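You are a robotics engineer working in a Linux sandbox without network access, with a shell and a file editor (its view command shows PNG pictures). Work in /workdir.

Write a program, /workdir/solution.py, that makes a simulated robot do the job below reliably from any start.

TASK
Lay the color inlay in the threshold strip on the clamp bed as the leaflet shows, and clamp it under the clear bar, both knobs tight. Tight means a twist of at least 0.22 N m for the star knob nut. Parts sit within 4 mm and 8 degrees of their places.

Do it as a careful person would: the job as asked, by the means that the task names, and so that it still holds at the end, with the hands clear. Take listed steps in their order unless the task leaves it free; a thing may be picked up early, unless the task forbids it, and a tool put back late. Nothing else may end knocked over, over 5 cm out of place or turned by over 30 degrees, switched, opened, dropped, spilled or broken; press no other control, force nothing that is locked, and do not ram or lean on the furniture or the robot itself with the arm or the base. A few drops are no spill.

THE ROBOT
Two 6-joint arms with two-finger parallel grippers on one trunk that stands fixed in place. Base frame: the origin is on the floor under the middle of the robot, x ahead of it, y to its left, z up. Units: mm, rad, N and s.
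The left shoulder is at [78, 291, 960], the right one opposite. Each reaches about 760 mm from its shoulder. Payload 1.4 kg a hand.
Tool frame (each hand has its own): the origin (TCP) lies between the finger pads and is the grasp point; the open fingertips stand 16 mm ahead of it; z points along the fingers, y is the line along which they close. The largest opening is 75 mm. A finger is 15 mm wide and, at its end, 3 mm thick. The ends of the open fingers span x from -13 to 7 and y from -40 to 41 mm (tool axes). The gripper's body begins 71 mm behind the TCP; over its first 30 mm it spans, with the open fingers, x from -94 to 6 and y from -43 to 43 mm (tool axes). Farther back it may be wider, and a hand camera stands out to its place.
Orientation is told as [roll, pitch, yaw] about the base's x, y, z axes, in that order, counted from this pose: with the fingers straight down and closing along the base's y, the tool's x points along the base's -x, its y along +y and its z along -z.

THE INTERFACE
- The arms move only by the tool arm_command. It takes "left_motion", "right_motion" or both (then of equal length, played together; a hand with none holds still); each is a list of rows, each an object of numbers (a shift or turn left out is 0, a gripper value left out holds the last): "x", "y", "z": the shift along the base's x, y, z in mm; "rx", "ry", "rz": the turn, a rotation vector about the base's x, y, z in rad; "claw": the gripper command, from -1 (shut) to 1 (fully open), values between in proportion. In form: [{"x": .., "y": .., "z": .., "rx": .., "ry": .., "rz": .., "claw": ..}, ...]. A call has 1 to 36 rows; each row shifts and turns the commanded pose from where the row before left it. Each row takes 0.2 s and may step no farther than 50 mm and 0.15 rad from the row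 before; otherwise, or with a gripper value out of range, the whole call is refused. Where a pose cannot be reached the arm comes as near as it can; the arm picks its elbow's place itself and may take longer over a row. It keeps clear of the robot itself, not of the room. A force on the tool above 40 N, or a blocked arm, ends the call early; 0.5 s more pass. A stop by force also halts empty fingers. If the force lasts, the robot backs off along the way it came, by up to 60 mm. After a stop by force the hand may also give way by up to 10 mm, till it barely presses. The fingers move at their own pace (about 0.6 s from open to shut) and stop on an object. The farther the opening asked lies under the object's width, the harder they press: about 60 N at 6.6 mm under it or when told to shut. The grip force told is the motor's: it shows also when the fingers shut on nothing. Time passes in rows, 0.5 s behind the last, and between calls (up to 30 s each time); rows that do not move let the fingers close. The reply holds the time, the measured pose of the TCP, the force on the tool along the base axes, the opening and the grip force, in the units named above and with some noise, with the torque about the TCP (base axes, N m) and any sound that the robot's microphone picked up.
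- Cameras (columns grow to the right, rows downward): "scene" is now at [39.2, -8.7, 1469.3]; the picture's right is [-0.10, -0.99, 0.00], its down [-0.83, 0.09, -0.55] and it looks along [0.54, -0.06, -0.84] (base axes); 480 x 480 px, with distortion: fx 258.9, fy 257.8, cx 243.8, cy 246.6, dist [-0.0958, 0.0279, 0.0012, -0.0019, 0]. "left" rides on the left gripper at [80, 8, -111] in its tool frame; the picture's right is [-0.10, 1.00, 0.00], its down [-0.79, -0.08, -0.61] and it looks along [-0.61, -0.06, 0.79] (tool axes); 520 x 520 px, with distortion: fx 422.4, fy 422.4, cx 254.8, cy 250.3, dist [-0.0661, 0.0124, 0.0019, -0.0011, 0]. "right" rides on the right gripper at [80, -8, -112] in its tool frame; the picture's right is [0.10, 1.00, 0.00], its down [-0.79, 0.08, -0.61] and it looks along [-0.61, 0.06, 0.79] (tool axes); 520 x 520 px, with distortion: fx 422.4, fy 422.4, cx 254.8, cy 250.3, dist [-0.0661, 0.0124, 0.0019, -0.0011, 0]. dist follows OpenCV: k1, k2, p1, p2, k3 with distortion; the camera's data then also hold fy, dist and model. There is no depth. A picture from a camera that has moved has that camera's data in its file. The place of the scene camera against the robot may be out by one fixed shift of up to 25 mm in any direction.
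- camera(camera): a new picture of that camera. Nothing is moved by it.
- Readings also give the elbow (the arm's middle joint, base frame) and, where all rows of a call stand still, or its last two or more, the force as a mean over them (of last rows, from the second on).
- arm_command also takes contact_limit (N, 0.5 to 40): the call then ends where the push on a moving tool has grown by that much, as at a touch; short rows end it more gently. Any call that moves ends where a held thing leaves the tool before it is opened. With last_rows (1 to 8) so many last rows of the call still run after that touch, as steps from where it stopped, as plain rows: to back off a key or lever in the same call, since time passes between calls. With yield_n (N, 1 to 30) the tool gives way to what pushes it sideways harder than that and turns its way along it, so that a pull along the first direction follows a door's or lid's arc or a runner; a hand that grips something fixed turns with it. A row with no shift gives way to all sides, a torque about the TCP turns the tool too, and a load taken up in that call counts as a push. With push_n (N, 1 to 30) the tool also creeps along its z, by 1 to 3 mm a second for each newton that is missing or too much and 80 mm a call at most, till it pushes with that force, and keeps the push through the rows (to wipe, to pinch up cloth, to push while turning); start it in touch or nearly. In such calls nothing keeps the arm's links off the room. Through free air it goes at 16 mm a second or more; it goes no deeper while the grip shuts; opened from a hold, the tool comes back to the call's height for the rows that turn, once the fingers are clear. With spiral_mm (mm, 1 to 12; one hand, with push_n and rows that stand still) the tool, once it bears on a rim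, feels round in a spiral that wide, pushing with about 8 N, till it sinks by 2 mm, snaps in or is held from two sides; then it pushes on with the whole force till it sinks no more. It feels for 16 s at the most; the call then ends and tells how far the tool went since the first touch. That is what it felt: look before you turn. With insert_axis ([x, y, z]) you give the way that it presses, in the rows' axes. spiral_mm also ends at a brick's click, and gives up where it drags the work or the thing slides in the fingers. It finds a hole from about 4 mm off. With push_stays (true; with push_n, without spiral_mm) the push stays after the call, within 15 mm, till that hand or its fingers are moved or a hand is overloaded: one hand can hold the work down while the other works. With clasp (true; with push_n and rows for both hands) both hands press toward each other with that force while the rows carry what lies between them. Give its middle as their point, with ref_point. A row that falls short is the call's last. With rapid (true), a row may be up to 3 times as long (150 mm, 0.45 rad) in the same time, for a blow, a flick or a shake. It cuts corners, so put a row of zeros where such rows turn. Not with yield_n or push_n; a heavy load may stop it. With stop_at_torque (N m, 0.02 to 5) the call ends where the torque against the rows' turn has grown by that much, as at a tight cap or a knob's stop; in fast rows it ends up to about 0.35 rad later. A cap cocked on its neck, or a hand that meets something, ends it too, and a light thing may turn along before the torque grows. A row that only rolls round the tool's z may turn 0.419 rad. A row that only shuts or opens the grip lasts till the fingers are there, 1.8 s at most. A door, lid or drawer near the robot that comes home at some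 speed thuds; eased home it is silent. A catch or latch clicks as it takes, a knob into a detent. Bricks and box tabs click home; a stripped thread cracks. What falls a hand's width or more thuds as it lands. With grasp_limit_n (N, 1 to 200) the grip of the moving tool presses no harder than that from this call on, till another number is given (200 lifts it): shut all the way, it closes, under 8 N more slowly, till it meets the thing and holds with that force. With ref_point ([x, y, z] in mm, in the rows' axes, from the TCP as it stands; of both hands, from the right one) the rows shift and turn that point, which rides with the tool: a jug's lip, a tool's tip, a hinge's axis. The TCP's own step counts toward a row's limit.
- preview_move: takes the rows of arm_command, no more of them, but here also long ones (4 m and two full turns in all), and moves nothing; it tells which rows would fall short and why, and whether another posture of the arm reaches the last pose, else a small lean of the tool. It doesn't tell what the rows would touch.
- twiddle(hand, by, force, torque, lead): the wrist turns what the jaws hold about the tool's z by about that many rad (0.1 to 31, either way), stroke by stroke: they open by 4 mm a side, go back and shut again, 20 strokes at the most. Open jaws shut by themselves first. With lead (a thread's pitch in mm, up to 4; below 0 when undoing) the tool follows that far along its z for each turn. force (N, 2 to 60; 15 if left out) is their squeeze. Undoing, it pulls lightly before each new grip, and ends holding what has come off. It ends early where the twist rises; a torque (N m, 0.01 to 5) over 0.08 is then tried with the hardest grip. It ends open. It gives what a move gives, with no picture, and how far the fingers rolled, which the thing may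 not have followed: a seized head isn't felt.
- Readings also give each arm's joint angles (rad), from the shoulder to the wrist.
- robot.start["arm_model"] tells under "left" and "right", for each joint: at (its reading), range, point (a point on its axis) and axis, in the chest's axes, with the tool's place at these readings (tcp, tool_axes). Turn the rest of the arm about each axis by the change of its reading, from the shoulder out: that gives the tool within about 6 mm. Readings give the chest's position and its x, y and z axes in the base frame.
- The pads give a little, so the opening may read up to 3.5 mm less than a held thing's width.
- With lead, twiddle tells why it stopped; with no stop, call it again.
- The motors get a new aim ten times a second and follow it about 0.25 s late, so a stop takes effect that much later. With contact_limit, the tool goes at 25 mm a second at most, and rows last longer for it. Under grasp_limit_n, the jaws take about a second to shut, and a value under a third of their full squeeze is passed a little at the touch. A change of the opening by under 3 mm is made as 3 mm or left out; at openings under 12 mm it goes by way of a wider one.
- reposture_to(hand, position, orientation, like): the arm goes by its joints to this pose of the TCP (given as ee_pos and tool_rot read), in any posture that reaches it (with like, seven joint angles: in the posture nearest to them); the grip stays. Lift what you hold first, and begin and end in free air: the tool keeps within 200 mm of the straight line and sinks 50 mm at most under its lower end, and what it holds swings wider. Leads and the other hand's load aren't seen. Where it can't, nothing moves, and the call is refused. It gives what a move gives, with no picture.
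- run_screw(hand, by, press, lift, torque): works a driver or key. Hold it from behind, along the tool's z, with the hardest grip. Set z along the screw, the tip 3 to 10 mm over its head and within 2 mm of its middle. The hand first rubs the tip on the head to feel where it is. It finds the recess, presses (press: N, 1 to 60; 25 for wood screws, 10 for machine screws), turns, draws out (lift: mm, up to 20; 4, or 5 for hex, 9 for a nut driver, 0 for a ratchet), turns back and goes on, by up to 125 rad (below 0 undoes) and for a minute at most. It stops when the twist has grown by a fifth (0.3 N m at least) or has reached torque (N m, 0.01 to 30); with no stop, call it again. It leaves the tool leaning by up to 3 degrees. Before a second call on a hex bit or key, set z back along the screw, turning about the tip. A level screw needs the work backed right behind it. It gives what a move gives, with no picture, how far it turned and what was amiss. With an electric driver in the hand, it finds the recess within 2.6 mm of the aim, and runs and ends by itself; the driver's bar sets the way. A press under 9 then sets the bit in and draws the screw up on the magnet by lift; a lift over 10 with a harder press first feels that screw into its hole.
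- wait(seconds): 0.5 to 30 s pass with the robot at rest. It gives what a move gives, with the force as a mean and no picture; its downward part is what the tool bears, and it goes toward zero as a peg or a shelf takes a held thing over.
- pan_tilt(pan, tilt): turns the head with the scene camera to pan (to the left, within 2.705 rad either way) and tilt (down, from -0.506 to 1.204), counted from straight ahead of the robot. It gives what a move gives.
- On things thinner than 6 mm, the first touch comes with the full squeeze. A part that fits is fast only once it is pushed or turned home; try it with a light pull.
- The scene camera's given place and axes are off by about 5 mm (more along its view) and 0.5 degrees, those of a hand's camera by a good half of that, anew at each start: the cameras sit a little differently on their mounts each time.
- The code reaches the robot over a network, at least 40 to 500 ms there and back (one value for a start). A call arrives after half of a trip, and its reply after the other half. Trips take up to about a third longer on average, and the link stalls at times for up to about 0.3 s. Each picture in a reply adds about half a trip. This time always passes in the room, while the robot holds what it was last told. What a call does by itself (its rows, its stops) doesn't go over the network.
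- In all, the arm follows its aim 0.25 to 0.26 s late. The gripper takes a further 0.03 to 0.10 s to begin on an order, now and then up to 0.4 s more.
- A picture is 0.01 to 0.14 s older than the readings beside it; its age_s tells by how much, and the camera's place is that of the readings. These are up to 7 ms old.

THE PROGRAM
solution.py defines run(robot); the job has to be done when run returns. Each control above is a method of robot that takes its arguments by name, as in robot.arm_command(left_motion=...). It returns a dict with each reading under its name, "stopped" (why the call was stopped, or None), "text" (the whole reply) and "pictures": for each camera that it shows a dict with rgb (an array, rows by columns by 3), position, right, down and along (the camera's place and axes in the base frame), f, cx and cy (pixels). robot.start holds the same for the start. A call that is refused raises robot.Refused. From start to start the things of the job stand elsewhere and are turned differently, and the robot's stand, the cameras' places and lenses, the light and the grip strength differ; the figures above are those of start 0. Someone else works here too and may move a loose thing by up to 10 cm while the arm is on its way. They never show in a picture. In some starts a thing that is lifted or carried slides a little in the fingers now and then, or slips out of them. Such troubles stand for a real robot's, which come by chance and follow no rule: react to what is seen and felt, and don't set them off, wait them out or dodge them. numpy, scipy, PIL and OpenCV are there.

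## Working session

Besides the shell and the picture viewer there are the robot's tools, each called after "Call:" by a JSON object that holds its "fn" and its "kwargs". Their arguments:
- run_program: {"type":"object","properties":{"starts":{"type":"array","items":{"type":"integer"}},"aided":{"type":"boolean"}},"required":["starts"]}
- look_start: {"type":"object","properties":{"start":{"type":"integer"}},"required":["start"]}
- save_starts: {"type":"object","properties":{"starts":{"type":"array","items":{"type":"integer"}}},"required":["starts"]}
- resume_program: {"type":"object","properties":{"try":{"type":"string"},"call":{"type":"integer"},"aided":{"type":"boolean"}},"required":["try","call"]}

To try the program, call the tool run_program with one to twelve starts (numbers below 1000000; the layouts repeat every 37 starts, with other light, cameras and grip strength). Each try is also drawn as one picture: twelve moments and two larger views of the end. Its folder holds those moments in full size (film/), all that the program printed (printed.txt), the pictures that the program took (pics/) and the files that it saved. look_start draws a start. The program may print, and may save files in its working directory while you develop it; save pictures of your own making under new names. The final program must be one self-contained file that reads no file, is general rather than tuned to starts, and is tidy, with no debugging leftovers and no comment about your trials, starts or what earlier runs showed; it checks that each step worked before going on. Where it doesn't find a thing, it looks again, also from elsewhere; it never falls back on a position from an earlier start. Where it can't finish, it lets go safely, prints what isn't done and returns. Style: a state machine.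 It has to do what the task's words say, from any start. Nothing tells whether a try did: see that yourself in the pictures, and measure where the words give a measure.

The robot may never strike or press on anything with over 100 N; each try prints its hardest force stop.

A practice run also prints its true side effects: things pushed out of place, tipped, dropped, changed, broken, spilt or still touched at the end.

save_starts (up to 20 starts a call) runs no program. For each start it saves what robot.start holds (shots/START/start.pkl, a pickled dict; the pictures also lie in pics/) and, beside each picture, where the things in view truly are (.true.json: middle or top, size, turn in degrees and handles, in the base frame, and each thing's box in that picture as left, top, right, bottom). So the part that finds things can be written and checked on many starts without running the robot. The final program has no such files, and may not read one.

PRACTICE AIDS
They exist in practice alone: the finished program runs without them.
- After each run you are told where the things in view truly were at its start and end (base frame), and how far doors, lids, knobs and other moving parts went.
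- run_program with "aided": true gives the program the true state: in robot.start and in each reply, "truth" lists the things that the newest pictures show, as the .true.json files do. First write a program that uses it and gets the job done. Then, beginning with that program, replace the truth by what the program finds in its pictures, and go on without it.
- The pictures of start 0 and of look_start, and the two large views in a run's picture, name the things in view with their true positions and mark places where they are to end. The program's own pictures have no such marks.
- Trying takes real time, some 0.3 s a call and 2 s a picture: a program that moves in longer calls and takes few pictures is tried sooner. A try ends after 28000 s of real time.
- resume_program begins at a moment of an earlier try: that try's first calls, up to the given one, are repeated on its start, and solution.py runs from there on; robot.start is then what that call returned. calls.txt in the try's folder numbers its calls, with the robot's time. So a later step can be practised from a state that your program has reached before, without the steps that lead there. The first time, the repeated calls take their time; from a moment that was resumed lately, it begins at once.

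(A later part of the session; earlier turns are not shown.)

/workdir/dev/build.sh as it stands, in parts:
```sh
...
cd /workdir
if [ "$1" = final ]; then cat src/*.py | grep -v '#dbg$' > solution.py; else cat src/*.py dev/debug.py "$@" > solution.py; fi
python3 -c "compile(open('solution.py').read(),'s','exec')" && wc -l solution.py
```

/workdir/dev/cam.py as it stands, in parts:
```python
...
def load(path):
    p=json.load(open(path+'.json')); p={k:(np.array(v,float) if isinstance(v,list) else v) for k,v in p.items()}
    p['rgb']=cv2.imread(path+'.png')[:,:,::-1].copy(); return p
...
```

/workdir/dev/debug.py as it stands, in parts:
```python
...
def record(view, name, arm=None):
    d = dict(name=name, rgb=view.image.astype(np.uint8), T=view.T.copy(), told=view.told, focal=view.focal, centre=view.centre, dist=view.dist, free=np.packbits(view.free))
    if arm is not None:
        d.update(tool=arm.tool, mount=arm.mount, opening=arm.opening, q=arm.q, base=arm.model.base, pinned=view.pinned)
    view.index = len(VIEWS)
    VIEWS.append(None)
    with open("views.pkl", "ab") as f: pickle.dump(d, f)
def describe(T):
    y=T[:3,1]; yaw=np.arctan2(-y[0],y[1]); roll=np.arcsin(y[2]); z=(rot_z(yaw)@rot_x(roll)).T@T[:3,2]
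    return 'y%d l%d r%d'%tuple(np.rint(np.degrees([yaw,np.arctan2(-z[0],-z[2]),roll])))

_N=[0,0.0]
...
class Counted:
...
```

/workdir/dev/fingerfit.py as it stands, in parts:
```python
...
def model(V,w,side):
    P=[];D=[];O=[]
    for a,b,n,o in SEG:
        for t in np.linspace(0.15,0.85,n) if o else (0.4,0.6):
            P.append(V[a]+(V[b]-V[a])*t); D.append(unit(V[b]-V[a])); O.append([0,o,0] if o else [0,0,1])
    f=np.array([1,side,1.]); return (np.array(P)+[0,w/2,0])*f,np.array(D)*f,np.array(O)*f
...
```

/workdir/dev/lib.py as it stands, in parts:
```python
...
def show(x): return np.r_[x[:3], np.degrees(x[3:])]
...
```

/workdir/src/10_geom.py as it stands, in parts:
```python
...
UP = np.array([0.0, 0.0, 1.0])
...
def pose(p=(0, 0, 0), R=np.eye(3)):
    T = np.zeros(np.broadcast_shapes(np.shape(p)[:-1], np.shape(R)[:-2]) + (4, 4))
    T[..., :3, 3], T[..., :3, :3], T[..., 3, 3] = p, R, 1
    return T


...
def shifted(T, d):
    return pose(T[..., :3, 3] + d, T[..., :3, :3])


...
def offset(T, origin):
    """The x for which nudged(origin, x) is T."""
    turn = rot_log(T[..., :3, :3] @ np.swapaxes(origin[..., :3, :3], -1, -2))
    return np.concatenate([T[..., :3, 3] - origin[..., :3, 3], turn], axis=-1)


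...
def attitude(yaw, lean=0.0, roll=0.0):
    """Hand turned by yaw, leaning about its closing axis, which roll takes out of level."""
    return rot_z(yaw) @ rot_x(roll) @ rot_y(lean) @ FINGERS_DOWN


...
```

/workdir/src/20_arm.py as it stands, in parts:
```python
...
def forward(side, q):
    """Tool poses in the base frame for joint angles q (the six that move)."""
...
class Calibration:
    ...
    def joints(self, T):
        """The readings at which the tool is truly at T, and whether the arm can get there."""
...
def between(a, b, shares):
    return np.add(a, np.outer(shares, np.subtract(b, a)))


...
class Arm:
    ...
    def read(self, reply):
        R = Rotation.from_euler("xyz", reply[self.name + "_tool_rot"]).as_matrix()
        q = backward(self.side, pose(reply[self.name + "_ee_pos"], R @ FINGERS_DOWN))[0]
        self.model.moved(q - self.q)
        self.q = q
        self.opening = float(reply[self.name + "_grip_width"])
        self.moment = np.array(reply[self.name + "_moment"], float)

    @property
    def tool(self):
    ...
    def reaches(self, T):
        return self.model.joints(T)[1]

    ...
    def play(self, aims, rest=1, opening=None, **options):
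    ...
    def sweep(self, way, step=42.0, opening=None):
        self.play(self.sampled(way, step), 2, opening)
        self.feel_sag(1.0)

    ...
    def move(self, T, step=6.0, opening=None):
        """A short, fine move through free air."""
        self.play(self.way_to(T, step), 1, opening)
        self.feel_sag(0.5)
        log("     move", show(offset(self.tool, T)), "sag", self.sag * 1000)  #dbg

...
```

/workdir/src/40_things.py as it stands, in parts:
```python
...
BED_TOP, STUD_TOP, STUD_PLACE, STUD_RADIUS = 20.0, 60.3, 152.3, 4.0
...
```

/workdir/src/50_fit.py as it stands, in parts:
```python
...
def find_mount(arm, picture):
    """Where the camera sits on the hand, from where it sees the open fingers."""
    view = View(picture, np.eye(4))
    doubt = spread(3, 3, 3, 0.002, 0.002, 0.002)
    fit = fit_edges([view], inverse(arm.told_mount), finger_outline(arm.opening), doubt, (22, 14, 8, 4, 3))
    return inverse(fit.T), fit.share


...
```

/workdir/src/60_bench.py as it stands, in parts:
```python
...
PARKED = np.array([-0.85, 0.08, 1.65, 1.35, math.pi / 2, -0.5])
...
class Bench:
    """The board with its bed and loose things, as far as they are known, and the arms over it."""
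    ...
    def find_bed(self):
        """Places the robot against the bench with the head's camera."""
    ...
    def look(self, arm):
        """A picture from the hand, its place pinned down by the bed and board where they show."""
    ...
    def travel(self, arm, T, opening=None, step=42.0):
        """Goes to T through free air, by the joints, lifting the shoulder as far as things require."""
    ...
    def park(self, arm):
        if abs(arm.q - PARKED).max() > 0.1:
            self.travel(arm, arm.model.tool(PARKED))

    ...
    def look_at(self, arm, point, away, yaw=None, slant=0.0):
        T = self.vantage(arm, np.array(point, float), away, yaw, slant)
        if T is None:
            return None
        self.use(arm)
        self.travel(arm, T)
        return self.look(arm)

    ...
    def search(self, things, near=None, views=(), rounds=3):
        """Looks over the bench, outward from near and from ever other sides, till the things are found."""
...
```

```bash
cd /workdir && awk '/STATE LAY \(.strip/,/STATE CHOOSE \(.black piece., 0/' runs/016_start3/dbg.txt | cut -c1-170; cat dev/sheet.py dev/lib.py; ls runs/016_start3 runs/016_start3/film
```

```text
STATE LAY ('strip', 0) call 68 t=170
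     move [ 0.7 -0.2 -0.4 -0.4  0.1  0.1] sag [ -1.2 -15.  -17.2 -11.5 -29.3  -0.4]
look 26 right (1.0, 54) at [ 0.4 -1.2 55.8] moved [ 0.   0.  -0.8 -0.  -0.   0. ]
  held 0.8 93 moved [ 0.2 -0.  -0.3  0.1 -0.1  0.1] opening 55.9
  over [ 0.5  0.2 13.3 -0.6  0.2  0.2]
     move [ 1.1  1.5 -0.1  0.1 -0.3  0. ] sag [ -2.1 -16.2 -15.8  -8.9 -29.2  -1.3]
     move [-1.1 -0.9 -0.2 -0.2  0.2 -0. ] sag [ -1.9 -15.  -17.8 -10.3 -30.   -1.1]
     move [ 0.9  0.2  0.9  0.  -0.2  0.1] sag [ -2.  -15.3 -15.2 -11.  -30.   -0.3]
     move [ 0.1 -0.7 -1.1 -0.   0.  -0. ] sag [ -1.4 -16.  -15.9  -9.8 -29.8  -0.3]
     press [ 0.4  0.3 11.9  0.2 -0.2 -0.1]
  down [ 0.5  0.4  7.9  0.2 -0.2 -0.1]
look 27 left (0.97, 33) at [-295.4  522.4  250.3] moved [ 0.7  0.1  0.2  0.  -0.  -0. ]
     move [ 5.3  4.2 12.6  1.8 -1.3  0.2] sag [  0.2 -11.6  -6.6  -7.1 -16.9   0.5]
STATE CHECK ('strip', 0) call 82 t=194
look 28 right (0.98, 125) at [  9.6   5.8 111.3] moved [ 0.5  0.4  0.   0.1 -0.2 -0. ]
  inlay 0.5 63 [-0.4  0.   0.3 -0.  -0.  -0.2]
STATE CHOOSE ('strip', 0) call 83 t=194
STATE FIND ('black piece', 0) call 83 t=194
STATE TAKE ('black piece', 0) call 83 t=194
plan black piece left 0.33 True y-24 l6 r0 [-29.3 387.8  22.9] 41.6
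look 29 left (0.85, 23) at [-30.5 390.   70.8] moved [0. 0. 0. 0. 0. 0.]
  found black piece 15.04 0.9 [-37.6 390.2   6.1] 155.75 0.01
plan black piece left 0.33 True y-24 l6 r0 [-32.4 387.8  22.9] 41.6
     move [-0.  -0.3  0.6  0.2 -0.1  0.1] sag [-0.   2.3  0.7 -2.2 -1.5  0. ]
     move [-0.5 -0.3  0.2 -0.3  0.2 -0.3] sag [ 1.   1.7  2.2 -5.   0.2  3.2]
     press [-1.1  0.3 -2.3  0.2  0.1  0.1]
     press [-0.3 -0.7 -0.9 -0.2  0.  -0.2]
  at grip [-0.5 -0.8 -1.7 -0.1  0.  -0.1]
  closed 29.4 [-0.6 -0.7 -3.1 -0.1 -0.  -0.1]
     move [-0.5  0.1 -3.5  0.   0.3 -0. ] sag [ 0.9 -2.8  2.7 -3.8 -0.8  2.1]
look 30 left (1.0, 10) at [-33.5 387.2  46.4] moved [0. 0. 0. 0. 0. 0.]
  held 1.0 36 moved [ 1.2 -0.8 -0.3 -0.8  1.4 -0.2] opening 29.4
STATE SHIFT ('black piece', 0) call 95 t=219
stage 0.7 y-150 l4 r-1 [-127.1  -48.2   19.5] 0.0
look 31 left (1.0, 49) at [-124.8  -49.3   51.7] moved [ 1.8 -0.9  2.6 -0.3 -0.  -0.1]
     move [-1.   1.  -0.1  0.2  0.3  0.2] sag [ 0.   4.6 -8.1  5.7 -0.5  1.7]
     press [ 0.   0.5  2.1  0.3  0.1 -0.2]
     move [ 0.3 -0.2 -2.7  0.4  0.3  0. ] sag [ 1.4 -2.5  0.4  0.5 -0.1  2. ]
look 32 left (1.0, 57) at [-126.7  -49.    60.1] moved [-0.6 -0.6  0.4 -0.1 -0.  -0.1]
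  found black piece 17.25 0.97 [-121.2  -45.1    6.1] 30.21 0.02
STATE FIND ('black piece', 0) call 106 t=245
STATE TAKE ('black piece', 0) call 106 t=245
plan black piece left 0.24 True y30 l-12 r0 [-129.1  -49.7   23.3] 41.6
look 33 left (0.89, 79) at [-131.1  -52.1   67.9] moved [ 0.9 -1.3 -0.1 -0.  -0.1 -0.2]
  found black piece 17.98 0.99 [-120.4  -45.9    6. ] 30.22 0.01
plan black piece left 0.24 True y30 l-12 r0 [-128.3  -50.5   23.2] 41.6
     move [-0.7  1.5 -3.9  0.3  0.2  0.2] sag [-0.4  3.4 -1.5  1.2 -3.1 -3.4]
     move [-2.   1.  -1.6  0.5  0.7 -0.2] sag [-1.4 -0.7  2.9 -5.7 -1.4 -0.9]
     move [ 0.1 -0.  -2.1 -0.1  0.2  0.1] sag [-0.4 -2.9  2.9 -3.9  0.3 -1.4]
     press [ 0.7 -0.4  1.6 -0.  -0.3  0. ]
     press [-0.8  0.3 -0.2 -0.   0.2 -0. ]
  at grip [-0.3  0.3  0.6 -0.1 -0.  -0.1]
  closed 29.3 [-0.6  0.6 -0.4  0.   0.1 -0. ]
     move [-0.2  0.3 -1.5  0.1  0.  -0.1] sag [ 0.  -3.3  1.  -1.9 -0.6 -0. ]
look 34 left (0.95, 95) at [-129.4  -49.1   50.5] moved [-0.1  0.2 -0.9  0.   0.  -0.1]
  held 1.0 32 moved [-0.6  0.9  0.4  0.3  0.2 -0.2] opening 29.3
STATE LAY ('black piece', 0) call 118 t=270
     move [ 1.3  0.5  0.4 -0.2 -0.1 -0. ] sag [ -1.3  13.4 -26.   11.8  -0.5  -1.6]
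look 35 left (0.98, 204) at [  1.  113.9  70.4] moved [ 1.   1.9 -0.6 -0.1  0.4  0.2]
  inlay 0.7 102 [-0.7 -1.5  0.7  0.1  0.   0.3]
  held 1.0 32 moved [-0.2 -0.1  0.3 -0.3  1.7  0. ] opening 29.3
     move [ 0.5  1.5 -2.1  0.1  0.2  0.3] sag [  0.7   9.6 -22.5  10.3  -0.6  -2.9]
     move [ 2.1 -0.1  0.4 -0.  -0.3 -0.4] sag [  0.5   6.  -14.8   7.7  -1.3   1.4]
     move [ 0.4 -0.1 -0.2 -0.1  0.1  0.1] sag [  0.6   4.2 -11.3   6.4   0.3   0.6]
     move [ 0.6  0.2  2.5  0.  -0.2  0.2] sag [  0.3   6.6 -10.9   5.7  -0.6  -0.7]
     move [ 0.6 -0.2  2.  -0.  -0.1  0. ] sag [-0.2  5.8 -6.1  2.3 -1.  -0.9]
     move [ 1.3  0.   2.2 -0.1 -0.2  0. ] sag [ 0.3  5.6 -0.6 -0.7 -1.  -0.5]
     move [ 1.1 -0.2  2.2 -0.1 -0.2  0.1] sag [ 0.3  5.6  4.4 -3.5 -1.1 -0.7]
     press [-0.3  0.1  8.5 -0.2 -0.3 -0. ]
  down [-1.   0.1  7.  -0.2  4.2 -0. ]
     press [-3.5  0.7  9.6  0.1  0.3 -0. ]
  wall [ 0.8  0.7  7.5  0.1  4.8 -0. ]
     press [-1.2  0.5  5.2 -0.   0.   0.3]
  level [-0.2  0.5  2.2 -0.   0.   0.3]
     press [ 0.5 -4.9  4.3 -0.6 -0.3 -0.3]
  slid [ 0.5 -1.9  2.3 -0.6 -0.3 -0.3]
     move [-0.8  0.2 -4.1  0.1  0.1  0. ] sag [ 0.1  4.9 -2.7  2.8  0.1 -0.4]
STATE CHECK ('black piece', 0) call 138 t=314
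look 36 left (0.94, 314) at [ -2.9 112.1  92.3] moved [ 0.4 -0.8  0.1  0.1 -0.  -0.3]
  inlay 0.96 249 [ 1.2  1.5 -0.  -0.1 -0.  -0.3]
  lies 0.69 27 [-1.1  0.2  0.2  0.6 -0.4 -0.1]
STATE CHOOSE ('black piece', 0) call 139 t=314
exec(open('/workdir/dev/lib.py').read())
V=loadviews(sys.argv[1]); idx=eval(sys.argv[2]) if len(sys.argv)>2 else range(len(V)); ims=[]
for i in idx:
    v=V[i]; im=canvas(v)
    if v.name!='scene':
        if len(sys.argv)<4:
            for s in [BED,BOARD,*STUDS]: draw(im,v,s,np.eye(4))
        im=im[:380][::-1,::-1].copy()
    else: im=cv2.copyMakeBorder(im[50:430],0,0,20,20,0)
    cv2.putText(im,f'{i} {v.name}',(5,370),0,.6,(255,0,0),2); ims.append(im)
tile(ims,3)
import glob,pickle,json,sys,time
for _f in sorted(glob.glob('/workdir/src/*.py')): exec(compile(open(_f).read(),_f,'exec'))
np.set_printoptions(precision=1,suppress=True,linewidth=170)
VIEWS=[]; QUIET=[False]
def log(*a):
    if not QUIET[0]: print(*[round(float(x), 2) if isinstance(x, (float, np.floating)) else x for x in a])
def show(x): return np.r_[x[:3], np.degrees(x[3:])]
def record(*a): pass
def loadpic(path):
    p=json.load(open(path+'.json')); p['rgb']=cv2.imread(path+'.png')[:,:,::-1].copy(); return p
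def loadviews(folder):
    out=[]
    with open(folder+'/views.pkl','rb') as f:
        while True:
            try: d=pickle.load(f)
            except EOFError: return out
            t=d['told']; v=View(dict(rgb=d['rgb'],f=d['focal'][0],fy=d['focal'][1],cx=d['centre'][0],cy=d['centre'][1],dist=d['dist'],position=t[:3,3],right=t[:3,0],down=t[:3,1],along=t[:3,2]),d['T'])
            v.free=np.unpackbits(d['free']).reshape(v.free.shape); v.d=d; v.name=d['name']; v.index=len(out); out.append(v)
def canvas(view,s=1): return cv2.resize(view.image[:,:,::-1].clip(0,255).astype(np.uint8),None,fx=s,fy=s,interpolation=cv2.INTER_CUBIC)
def dots(im,px,s=1,col=(0,255,0),r=0):
    for u,v in px:
        if abs(u)<2000 and abs(v)<2000: cv2.circle(im,(int(round((u+.5)*s-.5)),int(round((v+.5)*s-.5))),r,col,-1)
def draw(im,v,solid,T,s=1,col=(0,255,0),creases=False):
    dots(im,v.project(apply(T,edge_points(solid,apply(inverse(T),v.T[:3,3]),creases)[0])),s,col)
def tile(ims,n,path='/tmp/m.png'):
    ims=list(ims)
    while len(ims)%n: ims.append(np.zeros_like(ims[0]))
    cv2.imwrite(path,np.vstack([np.hstack(ims[i:i+n]) for i in range(0,len(ims),n)]))
BEDS={0:(567,-70),1:(517,-20),2:(517,30),3:(517,-20),4:(417,-70),5:(517,80),6:(567,30),7:(567,-20),8:(467,-20),9:(567,-20),10:(567,-20),11:(517,80),12:(567,-70),13:(467,-120),14:(467,-20),15:(517,30),16:(567,-70),17:(517,30),18:(467,80),19:(517,-70)}
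def truth(s):
    t=json.load(open(f'/workdir/shots/{s%37}/pics/000_scene.true.json'))['things']
    for x in t: x['p']=np.array(x['centre'])-[*BEDS[s%37],752]
    return t
runs/016_start3:
calls.txt
dbg.txt
film
film.png
pics
printed.txt
solution.py
views.pkl

runs/016_start3/film:
00_0s.png
01_46s.png
02_98s.png
03_165s.png
04_271s.png
05_424s.png
06_591s.png
07_775s.png
08_955s.png
09_1182s.png
10_1458s.png
11_1788s.png
```

```bash
cd /workdir && ls runs/014_start1 runs/015_start8 runs/007* runs/008* runs/009* 2>/dev/null | head -50; cat dev/t_noise.py dev/fric2.py; head -c 1500 runs/016_start3/calls.txt; echo; sed -n 100,104p runs/016_start3/calls.txt | cut -c1-400
```

```text
runs/007_start3:
calls.txt
dbg.txt
film
film.png
pics
printed.txt
solution.py

runs/008_start0:
calls.txt
dbg.txt
film
film.png
pics
printed.txt
solution.py
views.pkl

runs/008_start4:
calls.txt
dbg.txt
film
film.png
pics
printed.txt
solution.py
views.pkl

runs/009_start0:
calls.txt
dbg.txt
film
film.png
pics
printed.txt
solution.py
views.pkl

runs/009_start12:
calls.txt
dbg.txt
film
film.png
pics
printed.txt
solution.py
views.pkl

runs/009_start14:
def run(robot):
    b=Bench(robot); out=[]; last={}
    for arm in b.arms:
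        arm.mount,_=find_mount(arm, robot.start["pictures"][arm.name])
        q0=arm.q; arm.sweep(lambda s: forward(arm.side, between(q0, PARKED, s)))
    b.find_bed(); arm=b.arms[0]; s=arm.side
    rd=arm.read
    def read(r): last['r']=r; rd(r)
    arm.read=read
    b.look_at(arm, (0, -20*s, 10), 430, 0, 0.3); b.look_at(arm, (0, -100*s, 10), 260, -1.2*s, 0.2); b.look_at(arm, (0, 100, 20), 200, 1.6*s, 0.6)
    def note(tag):
        T=arm.reading; j=np.delete(last['r']['left_joint angles'],2)
        v=View(robot.camera(camera='left')['pictures']['left']); hide_fingers(v,arm); v.T=arm.tool@arm.mount
        f=fit_edges([v],np.eye(4),b.fixture_outline('left'),spread(5,5,5,.02,.02,.02),(6,3,2,2))
        out.append((tag,arm.aim,T,j,v.told@inverse(arm.told_mount),inverse(f.T)@v.T@inverse(arm.mount),f.share))
    q=backward(s,arm.aim)[0]
    for d in [1]*6+[-1]*12:
        q=q+d*0.004; arm.play(forward(s,q[None]),rest=1); note('tri')
    for i in range(5): arm.play([],rest=1); note('zero')
    for i in range(5): arm.play([],rest=6); note('zero6')
    for i in range(12): arm.play([shifted(arm.aim,(0.3,0,0))],rest=2); note('x')
    pickle.dump(out,open('noise.pkl','wb'))
exec(open('/workdir/dev/lib.py').read())
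for r in sys.argv[1:]:
    D=pickle.load(open(r+'/fric.pkl','rb'))
    for name in ('left','right'):
        side=1 if name=='right' else -1
        d=[x for x in D if x[0]==name and x[1]!='wait']
        cmd=np.array([x[4] for x in d]); q=np.array([x[5] for x in d]); tag=np.array([x[1] for x in d])
        for k in '01':
            i=np.nonzero((tag=='tri'+k)|(tag=='rnd'+k))[0]
            def pred(x): return np.clip(q[i-1],cmd[i]-x[:6]-abs(x[6:]),cmd[i]-x[:6]+abs(x[6:]))
            def res(x): return offset(forward(side,q[i]),forward(side,pred(x)))*(1,1,1,500,500,500)
            s=least_squares(lambda x:res(x).ravel(),np.r_[np.zeros(6),[.004]*6],x_scale=1e-3)
            e=res(s.x); print(r[-1],name,k,'bias',s.x[:6]*1e3,'band',abs(s.x[6:])*1e3,'rms tri',e[:32].std(0),'rnd',e[32:].std(0))
            if k=='1' and name=='left': print(e[8:30,:3].T)
1 1.9 s arm_command
2 3.9 s arm_command
3 4.1 s camera
4 9.2 s arm_command
5 9.5 s camera
6 14.5 s arm_command
7 14.7 s camera
8 21.7 s arm_command
9 21.9 s camera
10 26.7 s arm_command
11 27.0 s camera
12 31.8 s arm_command
13 32.0 s camera
14 35.9 s arm_command
15 36.1 s camera
16 40.3 s arm_command
17 40.6 s camera
18 45.7 s arm_command
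19 50.5 s arm_command
20 50.7 s camera
21 55.5 s arm_command
22 55.8 s camera
23 62.9 s arm_command
24 63.2 s camera
25 68.7 s arm_command
26 68.9 s camera
27 77.0 s arm_command
28 77.2 s camera
29 81.2 s arm_command
30 81.5 s camera
31 84.1 s arm_command
32 84.4 s camera
33 89.4 s arm_command
34 93.2 s arm_command
35 93.5 s camera
36 97.6 s arm_command
37 100.6 s arm_command
38 100.8 s camera
39 104.1 s arm_command
40 106.7 s arm_command
41 107.0 s camera
42 110.0 s arm_command
43 114.6 s arm_command
44 114.8 s camera
45 120.2 s arm_command
46 125.0 s arm_command
47 125.2 s camera
48 130.3 s arm_command
49 133.7 s arm_command
50 134.0 s camera
51 137.9 s arm_command
52 141.3 s arm_command
53 141.6 s camera
54 145.2 s arm_command
55 145.5 s camera
56 147.8 s arm_command
57 150.2 s arm_command
58 150.5 s camera
59 156.2 s arm_command
60 156.5 s camera
61 160.0 s arm_command
62 161.6 s arm_command
63 163.8 s arm_command
64 165.2 s arm_command
65 166.5 s arm_command
66 167.7 s arm_command
67 170.5 s arm_command
68 170.8 s camera
69 173.8 s arm_command
70 176.2 s arm_command
71 176.5 s camera
72 178.4 s arm_command
73 180.0 s arm_command
74 181
100 236.9 s arm_command
101 238.3 s arm_command
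102 239.3 s arm_command
103 240.5 s arm_command
104 243.2 s arm_command
```

```bash
cd /workdir && python3 - <<'E'
import re
s=open('src/20_arm.py').read()
s=s.replace('''        self.moment = np.array(reply[self.name + "_moment"], float)
''','''        self.moment = np.array(reply[self.name + "_moment"], float)
        trace(self, reply)  #dbg
''')
open('src/20_arm.py','w').write(s)
s=open('dev/debug.py').read()
s=s.replace('def describe(T):','''TAG=['']
def trace(arm, r):
    if not hasattr(arm,'aim'): return
    n=arm.name
    d=dict(name=n, tag=TAG[0], call=_N[0], aim=arm.aim, q=arm.q, j=np.delete(r[n+'_joint angles'],2), sag=arm.sag, drag=arm.drag, F=np.array(r[n+'_wrist_force']), M=arm.moment, opening=arm.opening, tool=arm.tool, text=r['text'] if TAG[0] else '')
    with open("trace.pkl","ab") as f: pickle.dump(d,f)
def describe(T):''')
open('dev/debug.py','w').write(s)
s=open('dev/lib.py').read()
s=s.replace('def record(*a): pass','''def record(*a): pass
def trace(*a): pass
def loadtrace(folder):
    out=[]
    with open(folder+'/trace.pkl','rb') as f:
        while True:
            try: out.append(pickle.load(f))
            except EOFError: return out''')
open('dev/lib.py','w').write(s)
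E
cat > dev/t_stiff.py <<'E'
def run(robot):
    robot=Counted(robot); b=Bench(robot)
    for arm in b.arms:
        arm.mount,_=find_mount(arm, robot.start["pictures"][arm.name])
        q0=arm.q; arm.sweep(lambda s: between(q0, PARKED, s))
    b.find_bed()
    for arm in b.arms:
        s=arm.side
        b.look_at(arm, (0, -20*s, 10), 430, 0, 0.3); b.look_at(arm, (0, -100*s, 10), 260, -1.2*s, 0.2); b.look_at(arm, (0, -100*s, 10), 250, 1.6*s, 0.5)
        for k,(y,yaw,lean) in enumerate([(-60*s,0,0),(-50*s,1.2*s,-0.35),(-50*s,-1.4*s,0.4)]):
            T=pose((0,y,BED_TOP+17),attitude(yaw,lean))
            if not arm.reaches(T): continue
            b.travel(arm,shifted(T,30*UP),0); b.look(arm); arm.move(shifted(T,8*UP))
            TAG[0]='p%d'%k
            for d in (4,0,-2,-4,-6,-8,-10,-13,-16,-13,-10,-8,-6,-4,-2,0,4,8):
                arm.play([arm.model.joints(shifted(T,d*UP))[0]],rest=3)
            for d in [(0,0,-8),(4,0,-8),(8,0,-8),(0,0,-8),(-4,0,-8),(-8,0,-8),(0,0,-8),(0,4,-8),(0,8,-8),(0,0,-8),(0,-4,-8),(0,-8,-8),(0,0,-8),(0,0,8)]:
                arm.play([arm.model.joints(shifted(T,np.array(d)))[0]],rest=3)
            TAG[0]=''
            arm.move(shifted(T,50*UP))
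        b.park(arm)
E
cat dev/build.sh; dev/build.sh dev/t_stiff.py
```

```text
#!/bin/bash
# usage: build.sh final | build.sh [extra files]
cd /workdir
if [ "$1" = final ]; then cat src/*.py | grep -v '#dbg$' > solution.py; else cat src/*.py dev/debug.py "$@" > solution.py; fi
python3 -c "compile(open('solution.py').read(),'s','exec')" && wc -l solution.py
1982 solution.py
```

Call:
{"fn": "run_program", "kwargs": {"starts": [8]}}

```text
start 8: the program ran to its end; ended at 385 s after 233 calls; force stops 0; side effects: none; picture: runs/017_start8/film.png
truly, at the start (base frame, mm): grooved threshold strip middle [352.0, -20.0, 758.0], turned -90.0 degrees; blue inlay piece middle [337.0, 210.0, 758.0], turned -80.0 degrees; blue inlay piece middle [576.0, -235.0, 758.0], turned -79.0 degrees; brown inlay piece middle [306.0, -367.0, 758.0], turned 86.0 degrees; brown inlay piece middle [464.0, -446.0, 746.0], turned 26.0 degrees; green inlay piece middle [285.0, -222.0, 755.0], turned 130.0 degrees; green inlay piece middle [434.0, 210.0, 758.0], turned -137.0 degrees; pink inlay piece middle [555.0, 213.0, 758.0], turned 21.0 degrees; pink inlay piece middle [325.0, 315.0, 758.0], turned 124.0 degrees; black inlay piece middle [351.0, 392.0, 753.0], turned 168.0 degrees; black inlay piece middle [322.0, -450.0, 746.0], turned 75.0 degrees; clear pressure bar middle [635.0, -136.0, 746.0], turned -91.0 degrees; star knob nut middle [478.0, 320.0, 763.0], turned 137.0 degrees; star knob nut middle [278.0, -295.0, 752.0], turned 136.0 degrees; inlay clamp bed middle [467.0, -20.0, 782.0], turned -90.0 degrees; inlay parts board middle [447.0, -20.0, 746.0], turned -90.0 degrees
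truly, at the end (base frame, mm): grooved threshold strip middle [352.0, -20.0, 758.0], turned -90.0 degrees; blue inlay piece middle [337.0, 210.0, 758.0], turned -80.0 degrees; blue inlay piece middle [576.0, -235.0, 758.0], turned -79.0 degrees; brown inlay piece middle [306.0, -367.0, 758.0], turned 86.0 degrees; brown inlay piece middle [464.0, -446.0, 746.0], turned 26.0 degrees; green inlay piece middle [283.0, -222.0, 755.0], turned 127.0 degrees; green inlay piece middle [434.0, 210.0, 758.0], turned -137.0 degrees; pink inlay piece middle [555.0, 213.0, 758.0], turned 21.0 degrees; pink inlay piece middle [325.0, 315.0, 758.0], turned 124.0 degrees; black inlay piece middle [351.0, 394.0, 752.0], turned 168.0 degrees; black inlay piece middle [322.0, -450.0, 746.0], turned 75.0 degrees; clear pressure bar middle [635.0, -136.0, 746.0], turned -91.0 degrees; star knob nut middle [478.0, 320.0, 763.0], turned 137.0 degrees; star knob nut middle [277.0, -295.0, 752.0], turned 136.0 degrees; folded crew t-shirt middle [471.0, -809.0, 769.0], turned -89.0 degrees
```

```bash
cd /workdir && cat > dev/stiff.py <<'E'
exec(open('/workdir/dev/lib.py').read())
def jac(side,q):
    return np.stack([offset(forward(side,q+1e-5*np.eye(6)[k]),forward(side,q))/1e-5 for k in range(6)],axis=1)
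D=loadtrace(sys.argv[1])
for name in ('left','right'):
    side=1 if name=='right' else -1
    d=[x for x in D if x['name']==name and x['tag']]
    tau=np.array([jac(side,x['q']).T@np.r_[x['F'],x['M']*1000]/1000 for x in d]); e=np.array([x['q']-x['aim'] for x in d])
    tags=np.array([x['tag'] for x in d])
    for t in sorted(set(tags)):
        i=tags==t
        out=[np.polyfit(e[i,k],tau[i,k],1) for k in range(6)]
        print(name,t,'K',np.array([o[0] for o in out]),'off',np.array([o[1] for o in out])*10,'res',np.array([np.std(tau[i,k]-np.polyval(out[k],e[i,k])) for k in range(6)])*10,'range',np.ptp(e[i],axis=0)*1000)
d=[x for x in D if x['name']=='left' and x['tag']=='p0']
for x in d: print(show(offset(forward(-1,x['aim']),forward(-1,d[1]['aim'])))[:3],show(offset(forward(-1,x['q']),forward(-1,d[1]['aim'])))[:3],x['F'],x['M']*10,(x['q']-x['aim'])*1000)
print(d[8]['text'])
E
python3 dev/stiff.py runs/017_start8
```

```text
left p0 K [55.1 61.1 42.8 -8.8 13.5  7.8] off [-0.1 -1.9 -4.8  0.1  0.1  0.2] res [2.1 7.9 5.1 4.1 0.8 0.5] range [14.2 23.6 54.  49.5  8.4 12.7]
left p1 K [65.7 54.5 66.   6.6  0.9  5.4] off [ 0.6 -3.6 -2.   0.1 -0.4  0.3] res [3.  6.2 2.5 2.5 1.2 0.4] range [14.6 42.1 26.7 45.9 18.3 13.8]
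left p2 K [83.3 66.4 71.2  9.4 12.1 12.1] off [ 0.2 -5.6  4.1  0.2 -1.  -0.1] res [2.8 5.9 3.6 2.8 1.2 0.5] range [23.1 50.5 29.9 72.  22.7 18.5]
right p0 K [48.5 43.3 78.9 17.9 13.3  7.6] off [-0.7 -3.3 -0.2 -0.9  0.5  0. ] res [2.  7.2 4.1 3.9 0.8 0.4] range [17.6 30.4 24.  41.6 14.5 19.6]
right p1 K [38.7 51.9 72.8  4.9  7.8  4.7] off [ 0.1 -0.8 -7.2 -0.  -0.1  0.3] res [2.4 6.4 3.2 3.  0.9 0.4] range [15.2 38.7 27.  45.  24.8 12.3]
right p2 K [56.  65.3 57.8 14.  13.3  4.6] off [ 1.  -5.3 -4.9 -2.6 -0.4  0.9] res [3.1 4.9 2.8 2.  1.1 0.4] range [23.3 46.5 24.1 65.6 22.6 22.6]
[0.  0.1 4. ] [-2.   0.7  2.7] [ 1.2 -0.7 -0.7] [ 0.1  0.2 -0.3] [ 0.2 -0.3  6.9  0.8 -2.8 -2.2]
[0. 0. 0.] [-0.1  0.2  2.5] [-1.9  1.4 -0.4] [-0.1 -0.1 -0.3] [-0.8 -4.2 -1.6  5.1 -2.3 -3.2]
[ 0.1  0.1 -2. ] [ 0.6 -0.8  0.6] [-0.1 -0.6  1. ] [ 0.2  0.6 -0.1] [  0.5  -0.1 -10.3   7.5  -2.   -2.1]
[ 0.  -0.1 -4. ] [ 0.4 -0.4 -0.8] [ 1.  -1.   1.5] [ 0.  -0.2 -0.3] [-0.3 -3.7 -5.4  6.4 -2.  -2.7]
[ 0. -0. -6.] [ 0.9 -0.  -0.9] [ 1.  -0.2  1.4] [ 0.3 -0.1 -0.2] [-1.  -7.2 -6.6  9.3 -0.9 -2.7]
[ 0.1  0.  -8. ] [ 0.9 -0.2 -1. ] [ 2.9 -0.5  3.5] [-0.1 -0.3  0.3] [ -1.  -10.3  -8.1  12.8  -2.6  -3.8]
[  0.1   0.  -10. ] [ 0.8 -0.2 -1.3] [ 1.3 -0.4  3.3] [0.1 0.  0.1] [ -0.9 -13.1  -9.3  16.8  -2.6  -2.8]
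[  0.1  -0.  -13. ] [ 0.7 -0.5 -1.5] [ 2.4 -0.7  4.6] [ 0.8  0.4 -0.1] [ -0.2 -17.2 -12.6  23.3  -2.   -3.1]
[  0.   -0.2 -16. ] [ 0.9 -0.3 -1.7] [1.4 0.2 4.9] [0.5 0.3 0.1] [ -1.1 -20.3 -17.7  31.5  -2.   -2.8]
[  0.1  -0.1 -13. ] [ 0.7 -0.4 -1.5] [ 1.8 -1.1  4.3] [ 0.1  0.6 -0.2] [ -0.5 -17.8 -11.4  22.7  -2.   -2.4]
[  0.   -0.1 -10. ] [ 0.6 -0.5 -1.3] [ 1.9 -1.3  3.8] [ 0.2  0.5 -0.1] [ -0.4 -19.6   3.1   7.2  -2.6  -3.2]
[ 0. -0. -8.] [ 0.5 -0.5 -1.2] [0.7 0.1 2.6] [0.7 0.6 0. ] [ -0.3 -18.1   7.8   1.1  -2.6  -3. ]
[ 0. -0. -6.] [ 0.4 -0.5 -1.1] [-0.5  0.3  0.5] [ 0.2  0.3 -0.2] [ -0.5 -13.5   6.5  -0.6  -3.8  -4.1]
[ 0.2 -0.  -4. ] [ 0.5 -0.2 -1. ] [-2.1  0.9  0.1] [ 0.1  0.1 -0.2] [-0.7 -9.   5.5 -1.8 -2.6 -2.3]
[ 0.3  0.  -1.9] [ 0.8 -0.  -0.9] [ 0.3 -0.6  0.5] [ 0.2  0.1 -0.5] [-0.9 -7.4 10.1 -8.4 -2.  -2.8]
[0.3 0.1 0.1] [ 0.4  0.3 -0.7] [-0.7  0.9 -0.1] [ 0.   0.4 -0.3] [ -0.8  -6.9  16.3 -13.8  -1.8  -2.7]
[0.3 0.2 4.1] [ 1.6 -0.8  5.7] [-2.   1.   1.3] [-0.3 -0.3  0. ] [  0.1  -7.6   7.4 -10.2  -1.5  -1.9]
[0.3 0.1 8.1] [-0.2  0.3  6.4] [-0.5 -0.1  0.1] [ 0.  -0.3  0.1] [-0.4 -2.1 11.1 -9.  -2.3 -1.1]
[ 0.3 -0.1 -7.9] [ 1.3 -0.7 -1.2] [1.5 0.  2. ] [0.1 0.2 0.1] [ -0.6 -12.5  -2.9   6.9  -2.6  -2.5]
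[ 4.2  0.1 -8. ] [ 2.4  0.3 -1.3] [-1.9  1.3  1.8] [0.2 0.1 0.3] [  0.6 -20.3  13.8   5.8  -2.3   0.8]
[ 8.7  0.4 -7.8] [ 4.7  0.5 -0.8] [-0.8  0.2  2.2] [0.3 0.  0. ] [  3.2 -21.5  15.8  12.4  -1.9   0.6]
[ 0.7  0.6 -7.9] [ 2.3 -0.5 -1. ] [ 1.1 -1.3  2.5] [0.9 0.3 0.2] [ -0.4 -11.7  -5.5   6.   -3.3  -4.7]
[-3.9  0.1 -8.1] [ 0.7 -1.3 -0.9] [ 2.1 -0.6  2.8] [ 0.7  0.  -0.4] [ -2.8 -15.5  -0.2  -8.5  -3.4  -6.2]
[-8.2 -0.3 -8.1] [-0.1 -1.5 -0.7] [ 2.7 -0.8  1.5] [ 0.4  0.6 -0.3] [ -6.5 -10.6 -11.8 -10.   -2.5  -6.5]
[-0.  -0.1 -8. ] [ 1.  -0.5 -1.2] [-2.3  1.4  2.2] [ 0.2 -0.1  0.1] [ -1.3 -16.1   3.8   2.9  -2.4   1.2]
[ 0.4  4.2 -8. ] [ 2.2  0.8 -1. ] [ 2.4 -1.8  2. ] [0.7 0.6 0. ] [  2.5  -0.5 -27.7  18.5  -4.3   4.1]
[ 0.7  8.8 -8.2] [ 2.1  1.7 -1. ] [ 1.3 -2.6  2.3] [0.4 0.1 0.3] [  7.7  -5.8 -18.    5.1  -9.3   6.2]
[ 0.7  1.  -8. ] [ 1.2 -0.3 -1.2] [-1.8  1.1  1.1] [-0.1  0.1  0. ] [ -0.8 -14.9   2.    3.4  -8.5  -4.4]
[ 0.5 -3.8 -7.8] [ 1.  -2.3 -1.1] [-1.6  1.6  1. ] [-0.5 -0.2 -0.1] [ -5.4 -15.8   4.8   7.2  -7.9  -5.6]
[ 0.2 -8.4 -7.7] [ 0.9 -6.  -1.1] [-2.2  1.3  1.6] [ 0.1  0.  -0.2] [ -5.1 -21.   14.9   1.1  -1.9  -4.6]
[ 0.2 -0.2 -7.9] [ 2.4 -3.1 -0.8] [ 2.1 -1.1  2.6] [ 0.3 -0.2 -0.3] [  1.6 -11.6  -6.8   2.   -3.1   2.9]
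[0.6 1.  8. ] [-2.9  1.1  0.8] [ 0.2 -0.1 -1.6] [-0.5 -0.1  0. ] [  2.2   2.1  26.2 -18.   -3.6   1. ]
t: 43.8
left_ee_pos: [469.3, 31.4, 790.5]
left_tool_rot: [-0.052, -0.024, 0.066]
left_wrist_force: [1.4, 0.2, 4.9]
left_mean force: [0.34, -0.32, 5.38]
left_moment: [0.05, 0.03, 0.01]
left_grip_width: 0.0
left_finger_force: 41.5
left_joint angles: [0.52, 1.171, 0.0, 0.766, 1.155, 1.541, 0.586]
left_elbow: [288.1, 169.1, 1063.1]
right_ee_pos: [221.1, -518.7, 999.4]
right_tool_rot: [-0.035, -0.054, -0.353]
right_wrist_force: [0.1, -0.3, 0.3]
right_mean force: [-0.13, 0.23, -0.06]
right_moment: [-0.02, 0.02, -0.02]
right_grip_width: 75.0
right_finger_force: 0.0
right_joint angles: [-0.855, 0.084, 0.0, 1.653, 1.34, 1.576, -0.503]
right_elbow: [88.0, -331.9, 1222.9]
left joints allow a turn about the tool's z of: [2.618, -1.396]
chest position: [-0.2, -0.1, 960.1]
chest axes: [[1.0, 0.0, 0.0001], [0.0, 1.0, 0.0], [-0.0001, 0.0, 1.0]]
head pan, tilt: [-0.028, 1.11]
```

```bash
cd /workdir && cat > /tmp/a.py <<'E'
exec(open('/workdir/dev/lib.py').read())
import re
D=loadtrace('runs/017_start8')
for name,tag in (('left','p0'),('right','p1')):
  d=[x for x in D if x['name']==name and x['tag']==tag]
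  print(d[0]['j'].round(2).tolist())
  s=1 if name=='right' else -1
  for x in d[:20]+d[-3:]:
    mf=re.search(name+r'_mean force: \[(.*?)\]',x['text']).group(1)
    print((x['aim']-d[1]['aim'])[1:4]*1000,(x['j']-x['aim'])[1:4]*1000,(x['q']-x['aim'])[1:4]*1000,offset(forward(s,x['q']),forward(s,x['aim']))[:3],mf)
E
python3 /tmp/a.py
```

```text
[0.52, 1.17, 0.75, 1.19, 1.54, 0.59]
[-3.6 -9.  12.5] [0.9 5.3 1.5] [-0.3  6.9  0.8] [-2.   0.6 -1.3] 2.13, -0.75, 0.18
[0. 0. 0.] [-2.6 -5.7  7.1] [-4.2 -1.6  5.1] [-0.1  0.2  2.5] -1.81, 1.05, 0.23
[ 1.9  4.3 -6.2] [  0.5 -10.    6.2] [ -0.1 -10.3   7.5] [ 0.5 -0.9  2.6] 1.4, -0.59, 0.12
[  3.9   8.1 -12.2] [ -1.5 -10.8   8.3] [-3.7 -5.4  6.4] [ 0.4 -0.3  3.2] 1.18, -0.48, 1.29
[  6.   12.3 -18.2] [-6.6 -8.   9.3] [-7.2 -6.6  9.3] [0.9 0.  5.1] 1.89, -1.2, 1.84
[  8.1  16.1 -24.2] [-8.7 -9.8 12.2] [-10.3  -8.1  12.8] [ 0.8 -0.3  7. ] 1.99, -1.08, 3.47
[ 10.3  19.7 -30. ] [-10.9 -11.4  18.1] [-13.1  -9.3  16.8] [ 0.7 -0.3  8.7] -0.49, 0.37, 3.61
[ 13.8  24.9 -38.7] [-18.4 -13.7  22.8] [-17.2 -12.6  23.3] [ 0.6 -0.5 11.5] 2.42, -1.23, 5.24
[ 17.4  29.8 -47.2] [-20.  -16.5  29.3] [-20.3 -17.7  31.5] [ 0.9 -0.1 14.3] 0.34, -0.32, 5.38
[ 13.8  24.9 -38.7] [-18.4  -9.6  20.8] [-17.8 -11.4  22.7] [ 0.6 -0.4 11.5] 2.06, -0.85, 3.37
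[ 10.3  19.7 -30. ] [-16.   -2.4  11.1] [-19.6   3.1   7.2] [ 0.6 -0.5  8.7] 2.66, -1.51, 3.27
[  8.1  16.1 -24.2] [-15.7   2.2   5.2] [-18.1   7.8   1.1] [ 0.5 -0.5  6.8] 1.15, -0.6, 1.87
[  6.   12.3 -18.2] [-13.6   6.   -0.7] [-13.5   6.5  -0.6] [ 0.4 -0.5  4.9] 0.9, -0.35, 0.5
[  3.9   8.1 -12.4] [-8.5  3.2 -1.5] [-9.   5.5 -1.8] [ 0.3 -0.2  3. ] -3.13, 1.75, -0.04
[ 1.9  3.8 -6.5] [-6.6  6.5 -5.4] [-7.4 10.1 -8.4] [ 0.5 -0.   1. ] 0.26, -0.13, 0.17
[ 0.  -0.4 -0.3] [ -4.7  11.7 -10.6] [ -6.9  16.3 -13.8] [ 0.1  0.2 -0.8] -1.82, 1.2, -0.42
[-3.6 -9.3 12.2] [-4.1  0.6 -5.1] [ -7.6   7.4 -10.2] [ 1.3 -1.   1.6] -2.97, 2.01, -0.17
[ -6.8 -19.   25. ] [-0.9 10.3 -8. ] [-2.1 11.1 -9. ] [-0.5  0.1 -1.7] -1.43, 1.07, -0.28
[  8.1  15.7 -24.6] [-10.7  -5.4   8.6] [-12.5  -2.9   6.9] [ 1.  -0.7  6.7] 1.07, -0.3, 2.52
[ 35.4 -38.2   2.8] [-20.   13.5   6.2] [-20.3  13.8   5.8] [-1.7  0.2  6.7] -3.81, 1.88, 1.28
[ 40.8 -50.1   8.2] [-18.5  11.4   1.8] [-21.   14.9   1.1] [0.7 2.3 6.6] -2.66, 2.37, 0.76
[  8.1  15.7 -24.5] [ -8.7 -12.4   5.6] [-11.6  -6.8   2. ] [ 2.3 -2.9  7.1] 4.22, -2.81, 2.99
[ -6.8 -18.6  25.4] [  1.1  28.9 -18.3] [  2.1  26.2 -18. ] [-3.5  0.  -7.2] -0.28, -0.22, -0.89
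[0.49, 0.77, 1.48, 0.59, 1.3, -0.68]
[-6.9 -5.  12. ] [-6.6  3.8  1.6] [-7.6  4.4  1.8] [-0.3 -0.7  2.2] 0.45, 0.15, 0.26
[0. 0. 0.] [-11.5   4.8   2.6] [-10.8   4.1   2.5] [ 0.  -0.3  3.7] 0.3, 0.53, 0.48
[ 3.5  2.4 -5.9] [-12.    2.4   5.5] [-12.4   2.7   5.3] [-0.1  0.1  4.7] -0.22, 0.29, 0.75
[  7.1   4.8 -11.9] [-11.5   3.    4.4] [-12.    3.8   3.7] [-0.2  0.2  4.3] -0.14, 0.18, 0.88
[ 10.7   7.  -17.8] [-13.1   2.8   6.3] [-13.8   2.7   6.8] [-0.  -0.1  5.3] -1.22, -1.07, 2.38
[ 14.3   9.3 -23.6] [-16.8   0.5  10.2] [-18.5   3.    9.6] [-0.2  0.   7.1] 0.34, 0.08, 3.38
[ 17.9  11.4 -29.5] [-20.4  -1.6  16. ] [-21.8   0.6  15.6] [ 0.1 -0.4  9. ] -0.48, -0.4, 4.5
[ 23.5  14.5 -38.2] [-26.   -3.7  23.8] [-28.1   0.1  20.6] [ 0.1 -0.2 11.8] -0.36, -0.51, 5.62
[ 29.2  17.5 -46.8] [-31.6  -6.7  32.4] [-32.5  -4.8  29.9] [ 0.4 -0.1 14.7] -0.6, -0.44, 7.28
[ 23.5  14.6 -38.2] [-26.   -3.8  23.7] [-27.4  -1.8  21.9] [ 0.5 -0.4 11.9] -1.76, -0.97, 4.04
[ 17.9  11.5 -29.4] [-20.4  -0.7  16. ] [-22.1   1.5  13.2] [ 0.3 -0.1  9. ] -1.49, -0.86, 3.29
[ 14.3   9.3 -23.6] [-16.7   0.5  10.2] [-18.5   3.2   7.9] [ 0.4 -0.3  7.1] -1.45, -0.94, 2.95
[ 10.6   7.1 -17.7] [-13.1   2.7   4.3] [-15.8   6.4   2. ] [ 0.1 -0.2  5.4] -0.2, -0.1, 1.16
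[  7.    4.8 -11.8] [-11.5   5.   -1.6] [-12.6   8.9  -3.9] [-0.1  0.1  3.4] -0.36, -0.59, 0.28
[ 3.5  2.4 -5.9] [-7.9  7.4 -7.5] [-9.4 11.  -9.1] [ 0.1 -0.2  1.6] -0.02, 0.19, -0.07
[-0.1  0.   0.1] [-4.4  9.8 -9.5] [ -4.4   9.9 -10.3] [-0.3  0.1 -0.2] -0.66, -0.28, -0.79
[-6.9 -4.9 12.2] [ 2.5  7.7 -7.6] [  1.5  10.7 -10.5] [-1.1 -0.9 -3.1] -0.31, 0.0, -0.45
[-13.7 -10.1  24.3] [ 7.2 10.9 -9.7] [ 6.2 12.8 -9.8] [-2.6 -1.5 -5.8] 0.79, 0.27, -0.97
[ 14.2   9.4 -23.4] [-16.7  -1.6   9. ] [-16.6   0.7   6. ] [1.1 0.5 7.1] -0.96, -0.32, 2.94
[ 27.1 -14.3 -11.9] [-24.5  13.1   5.4] [-24.7  14.5   4.6] [-2.1 -0.4  7.2] -2.98, -1.1, 2.1
[  2.2  31.4 -29.9] [ -8.7 -11.6  -2.5] [-10.2  -8.5  -5.4] [2.7 7.6 7.3] 1.23, 1.68, 2.2
[ 14.1   9.3 -23.6] [-18.6   5.5  -4.8] [-18.9   7.2  -6.2] [1.6 1.9 7.2] -1.77, -1.33, 2.46
[-13.8 -10.2  24.2] [ 5.3 16.  -9.6] [  5.6  18.6 -10.3] [-4.  -2.5 -6.8] -0.26, -0.43, -1.18
```

```bash
cd /workdir && cat > /tmp/a.py <<'E'
exec(open('/workdir/dev/lib.py').read())
import re
def jac(side,q):
    return np.stack([offset(forward(side,q+1e-5*np.eye(6)[k]),forward(side,q))/1e-5 for k in range(6)],axis=1)
D=loadtrace('runs/017_start8')
np.set_printoptions(precision=2)
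for name in ('left','right'):
  s=1 if name=='right' else -1
  for tag in ('p0','p1','p2'):
    d=[x for x in D if x['name']==name and x['tag']==tag]
    F=np.array([eval(re.search(name+r'_mean force: (\[.*?\])',x['text']).group(1)) for x in d])
    tau=np.array([jac(s,x['q']).T@np.r_[f,x['M']*1000]/1000 for x,f in zip(d,F)]); e=np.array([x['j']-x['aim'] for x in d])
    print(name,tag,'K',np.array([np.std(tau[:,k])/np.std(e[:,k]) for k in range(6)]),'corr',np.array([np.corrcoef(tau[:,k],e[:,k])[0,1] for k in range(6)]))
    if tag=='p1' and s==1:
        for a,b in zip(tau[:18],e): print(a[1:4],b[1:4]*1000)
E
python3 /tmp/a.py
```

```text
left p0 K [ 77.17 156.57  87.63  68.24  37.69  29.03] corr [ 0.67  0.28  0.66 -0.14  0.15  0.36]
left p1 K [ 80.46 100.3  100.73  37.62  22.15  17.46] corr [0.79 0.57 0.86 0.28 0.3  0.41]
left p2 K [ 97.41  91.53 106.11  26.26  23.19  19.72] corr [0.6  0.8  0.87 0.41 0.59 0.67]
right p0 K [ 56.39 134.42 116.26  52.76  18.38  16.99] corr [0.73 0.42 0.83 0.27 0.42 0.52]
right p1 K [71.72 93.66 94.11 35.97 15.32 17.57] corr [0.75 0.63 0.9  0.19 0.29 0.34]
[-0.2  -0.24 -0.13] [-6.57  3.82  1.61]
[-0.32 -0.33 -0.16] [-11.48   4.8    2.58]
[-0.29 -0.14  0.03] [-11.99   2.38   5.52]
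[-0.37 -0.2  -0.01] [-11.54   3.04   4.44]
[-0.8  -0.06  0.3 ] [-13.14   2.75   6.33]
[-1.52 -0.95 -0.16] [-16.77   0.53  10.2 ]
[-1.91 -0.96 -0.01] [-20.42  -1.62  16.04]
[-2.36 -1.21 -0.01] [-26.    -3.74  23.76]
[-3.05 -1.56 -0.01] [-31.65  -6.7   32.42]
[-1.46 -0.33  0.35] [-26.01  -3.77  23.74]
[-1.16 -0.23  0.32] [-20.42  -0.66  16.01]
[-1.05 -0.18  0.29] [-16.75   0.5   10.16]
[-0.39 -0.13  0.1 ] [-13.11   2.71   4.28]
[0.01 0.18 0.17] [-11.5    5.01  -1.61]
[0.04 0.01 0.  ] [-7.94  7.37 -7.53]
[0.44 0.43 0.17] [-4.42  9.77 -9.5 ]
[0.22 0.19 0.06] [ 2.46  7.73 -7.6 ]
[ 0.3  -0.03 -0.16] [ 7.23 10.94 -9.68]
right p2 K [86.24 84.71 88.65 21.47 18.91 10.8 ] corr [0.77 0.85 0.89 0.64 0.28 0.37]
```

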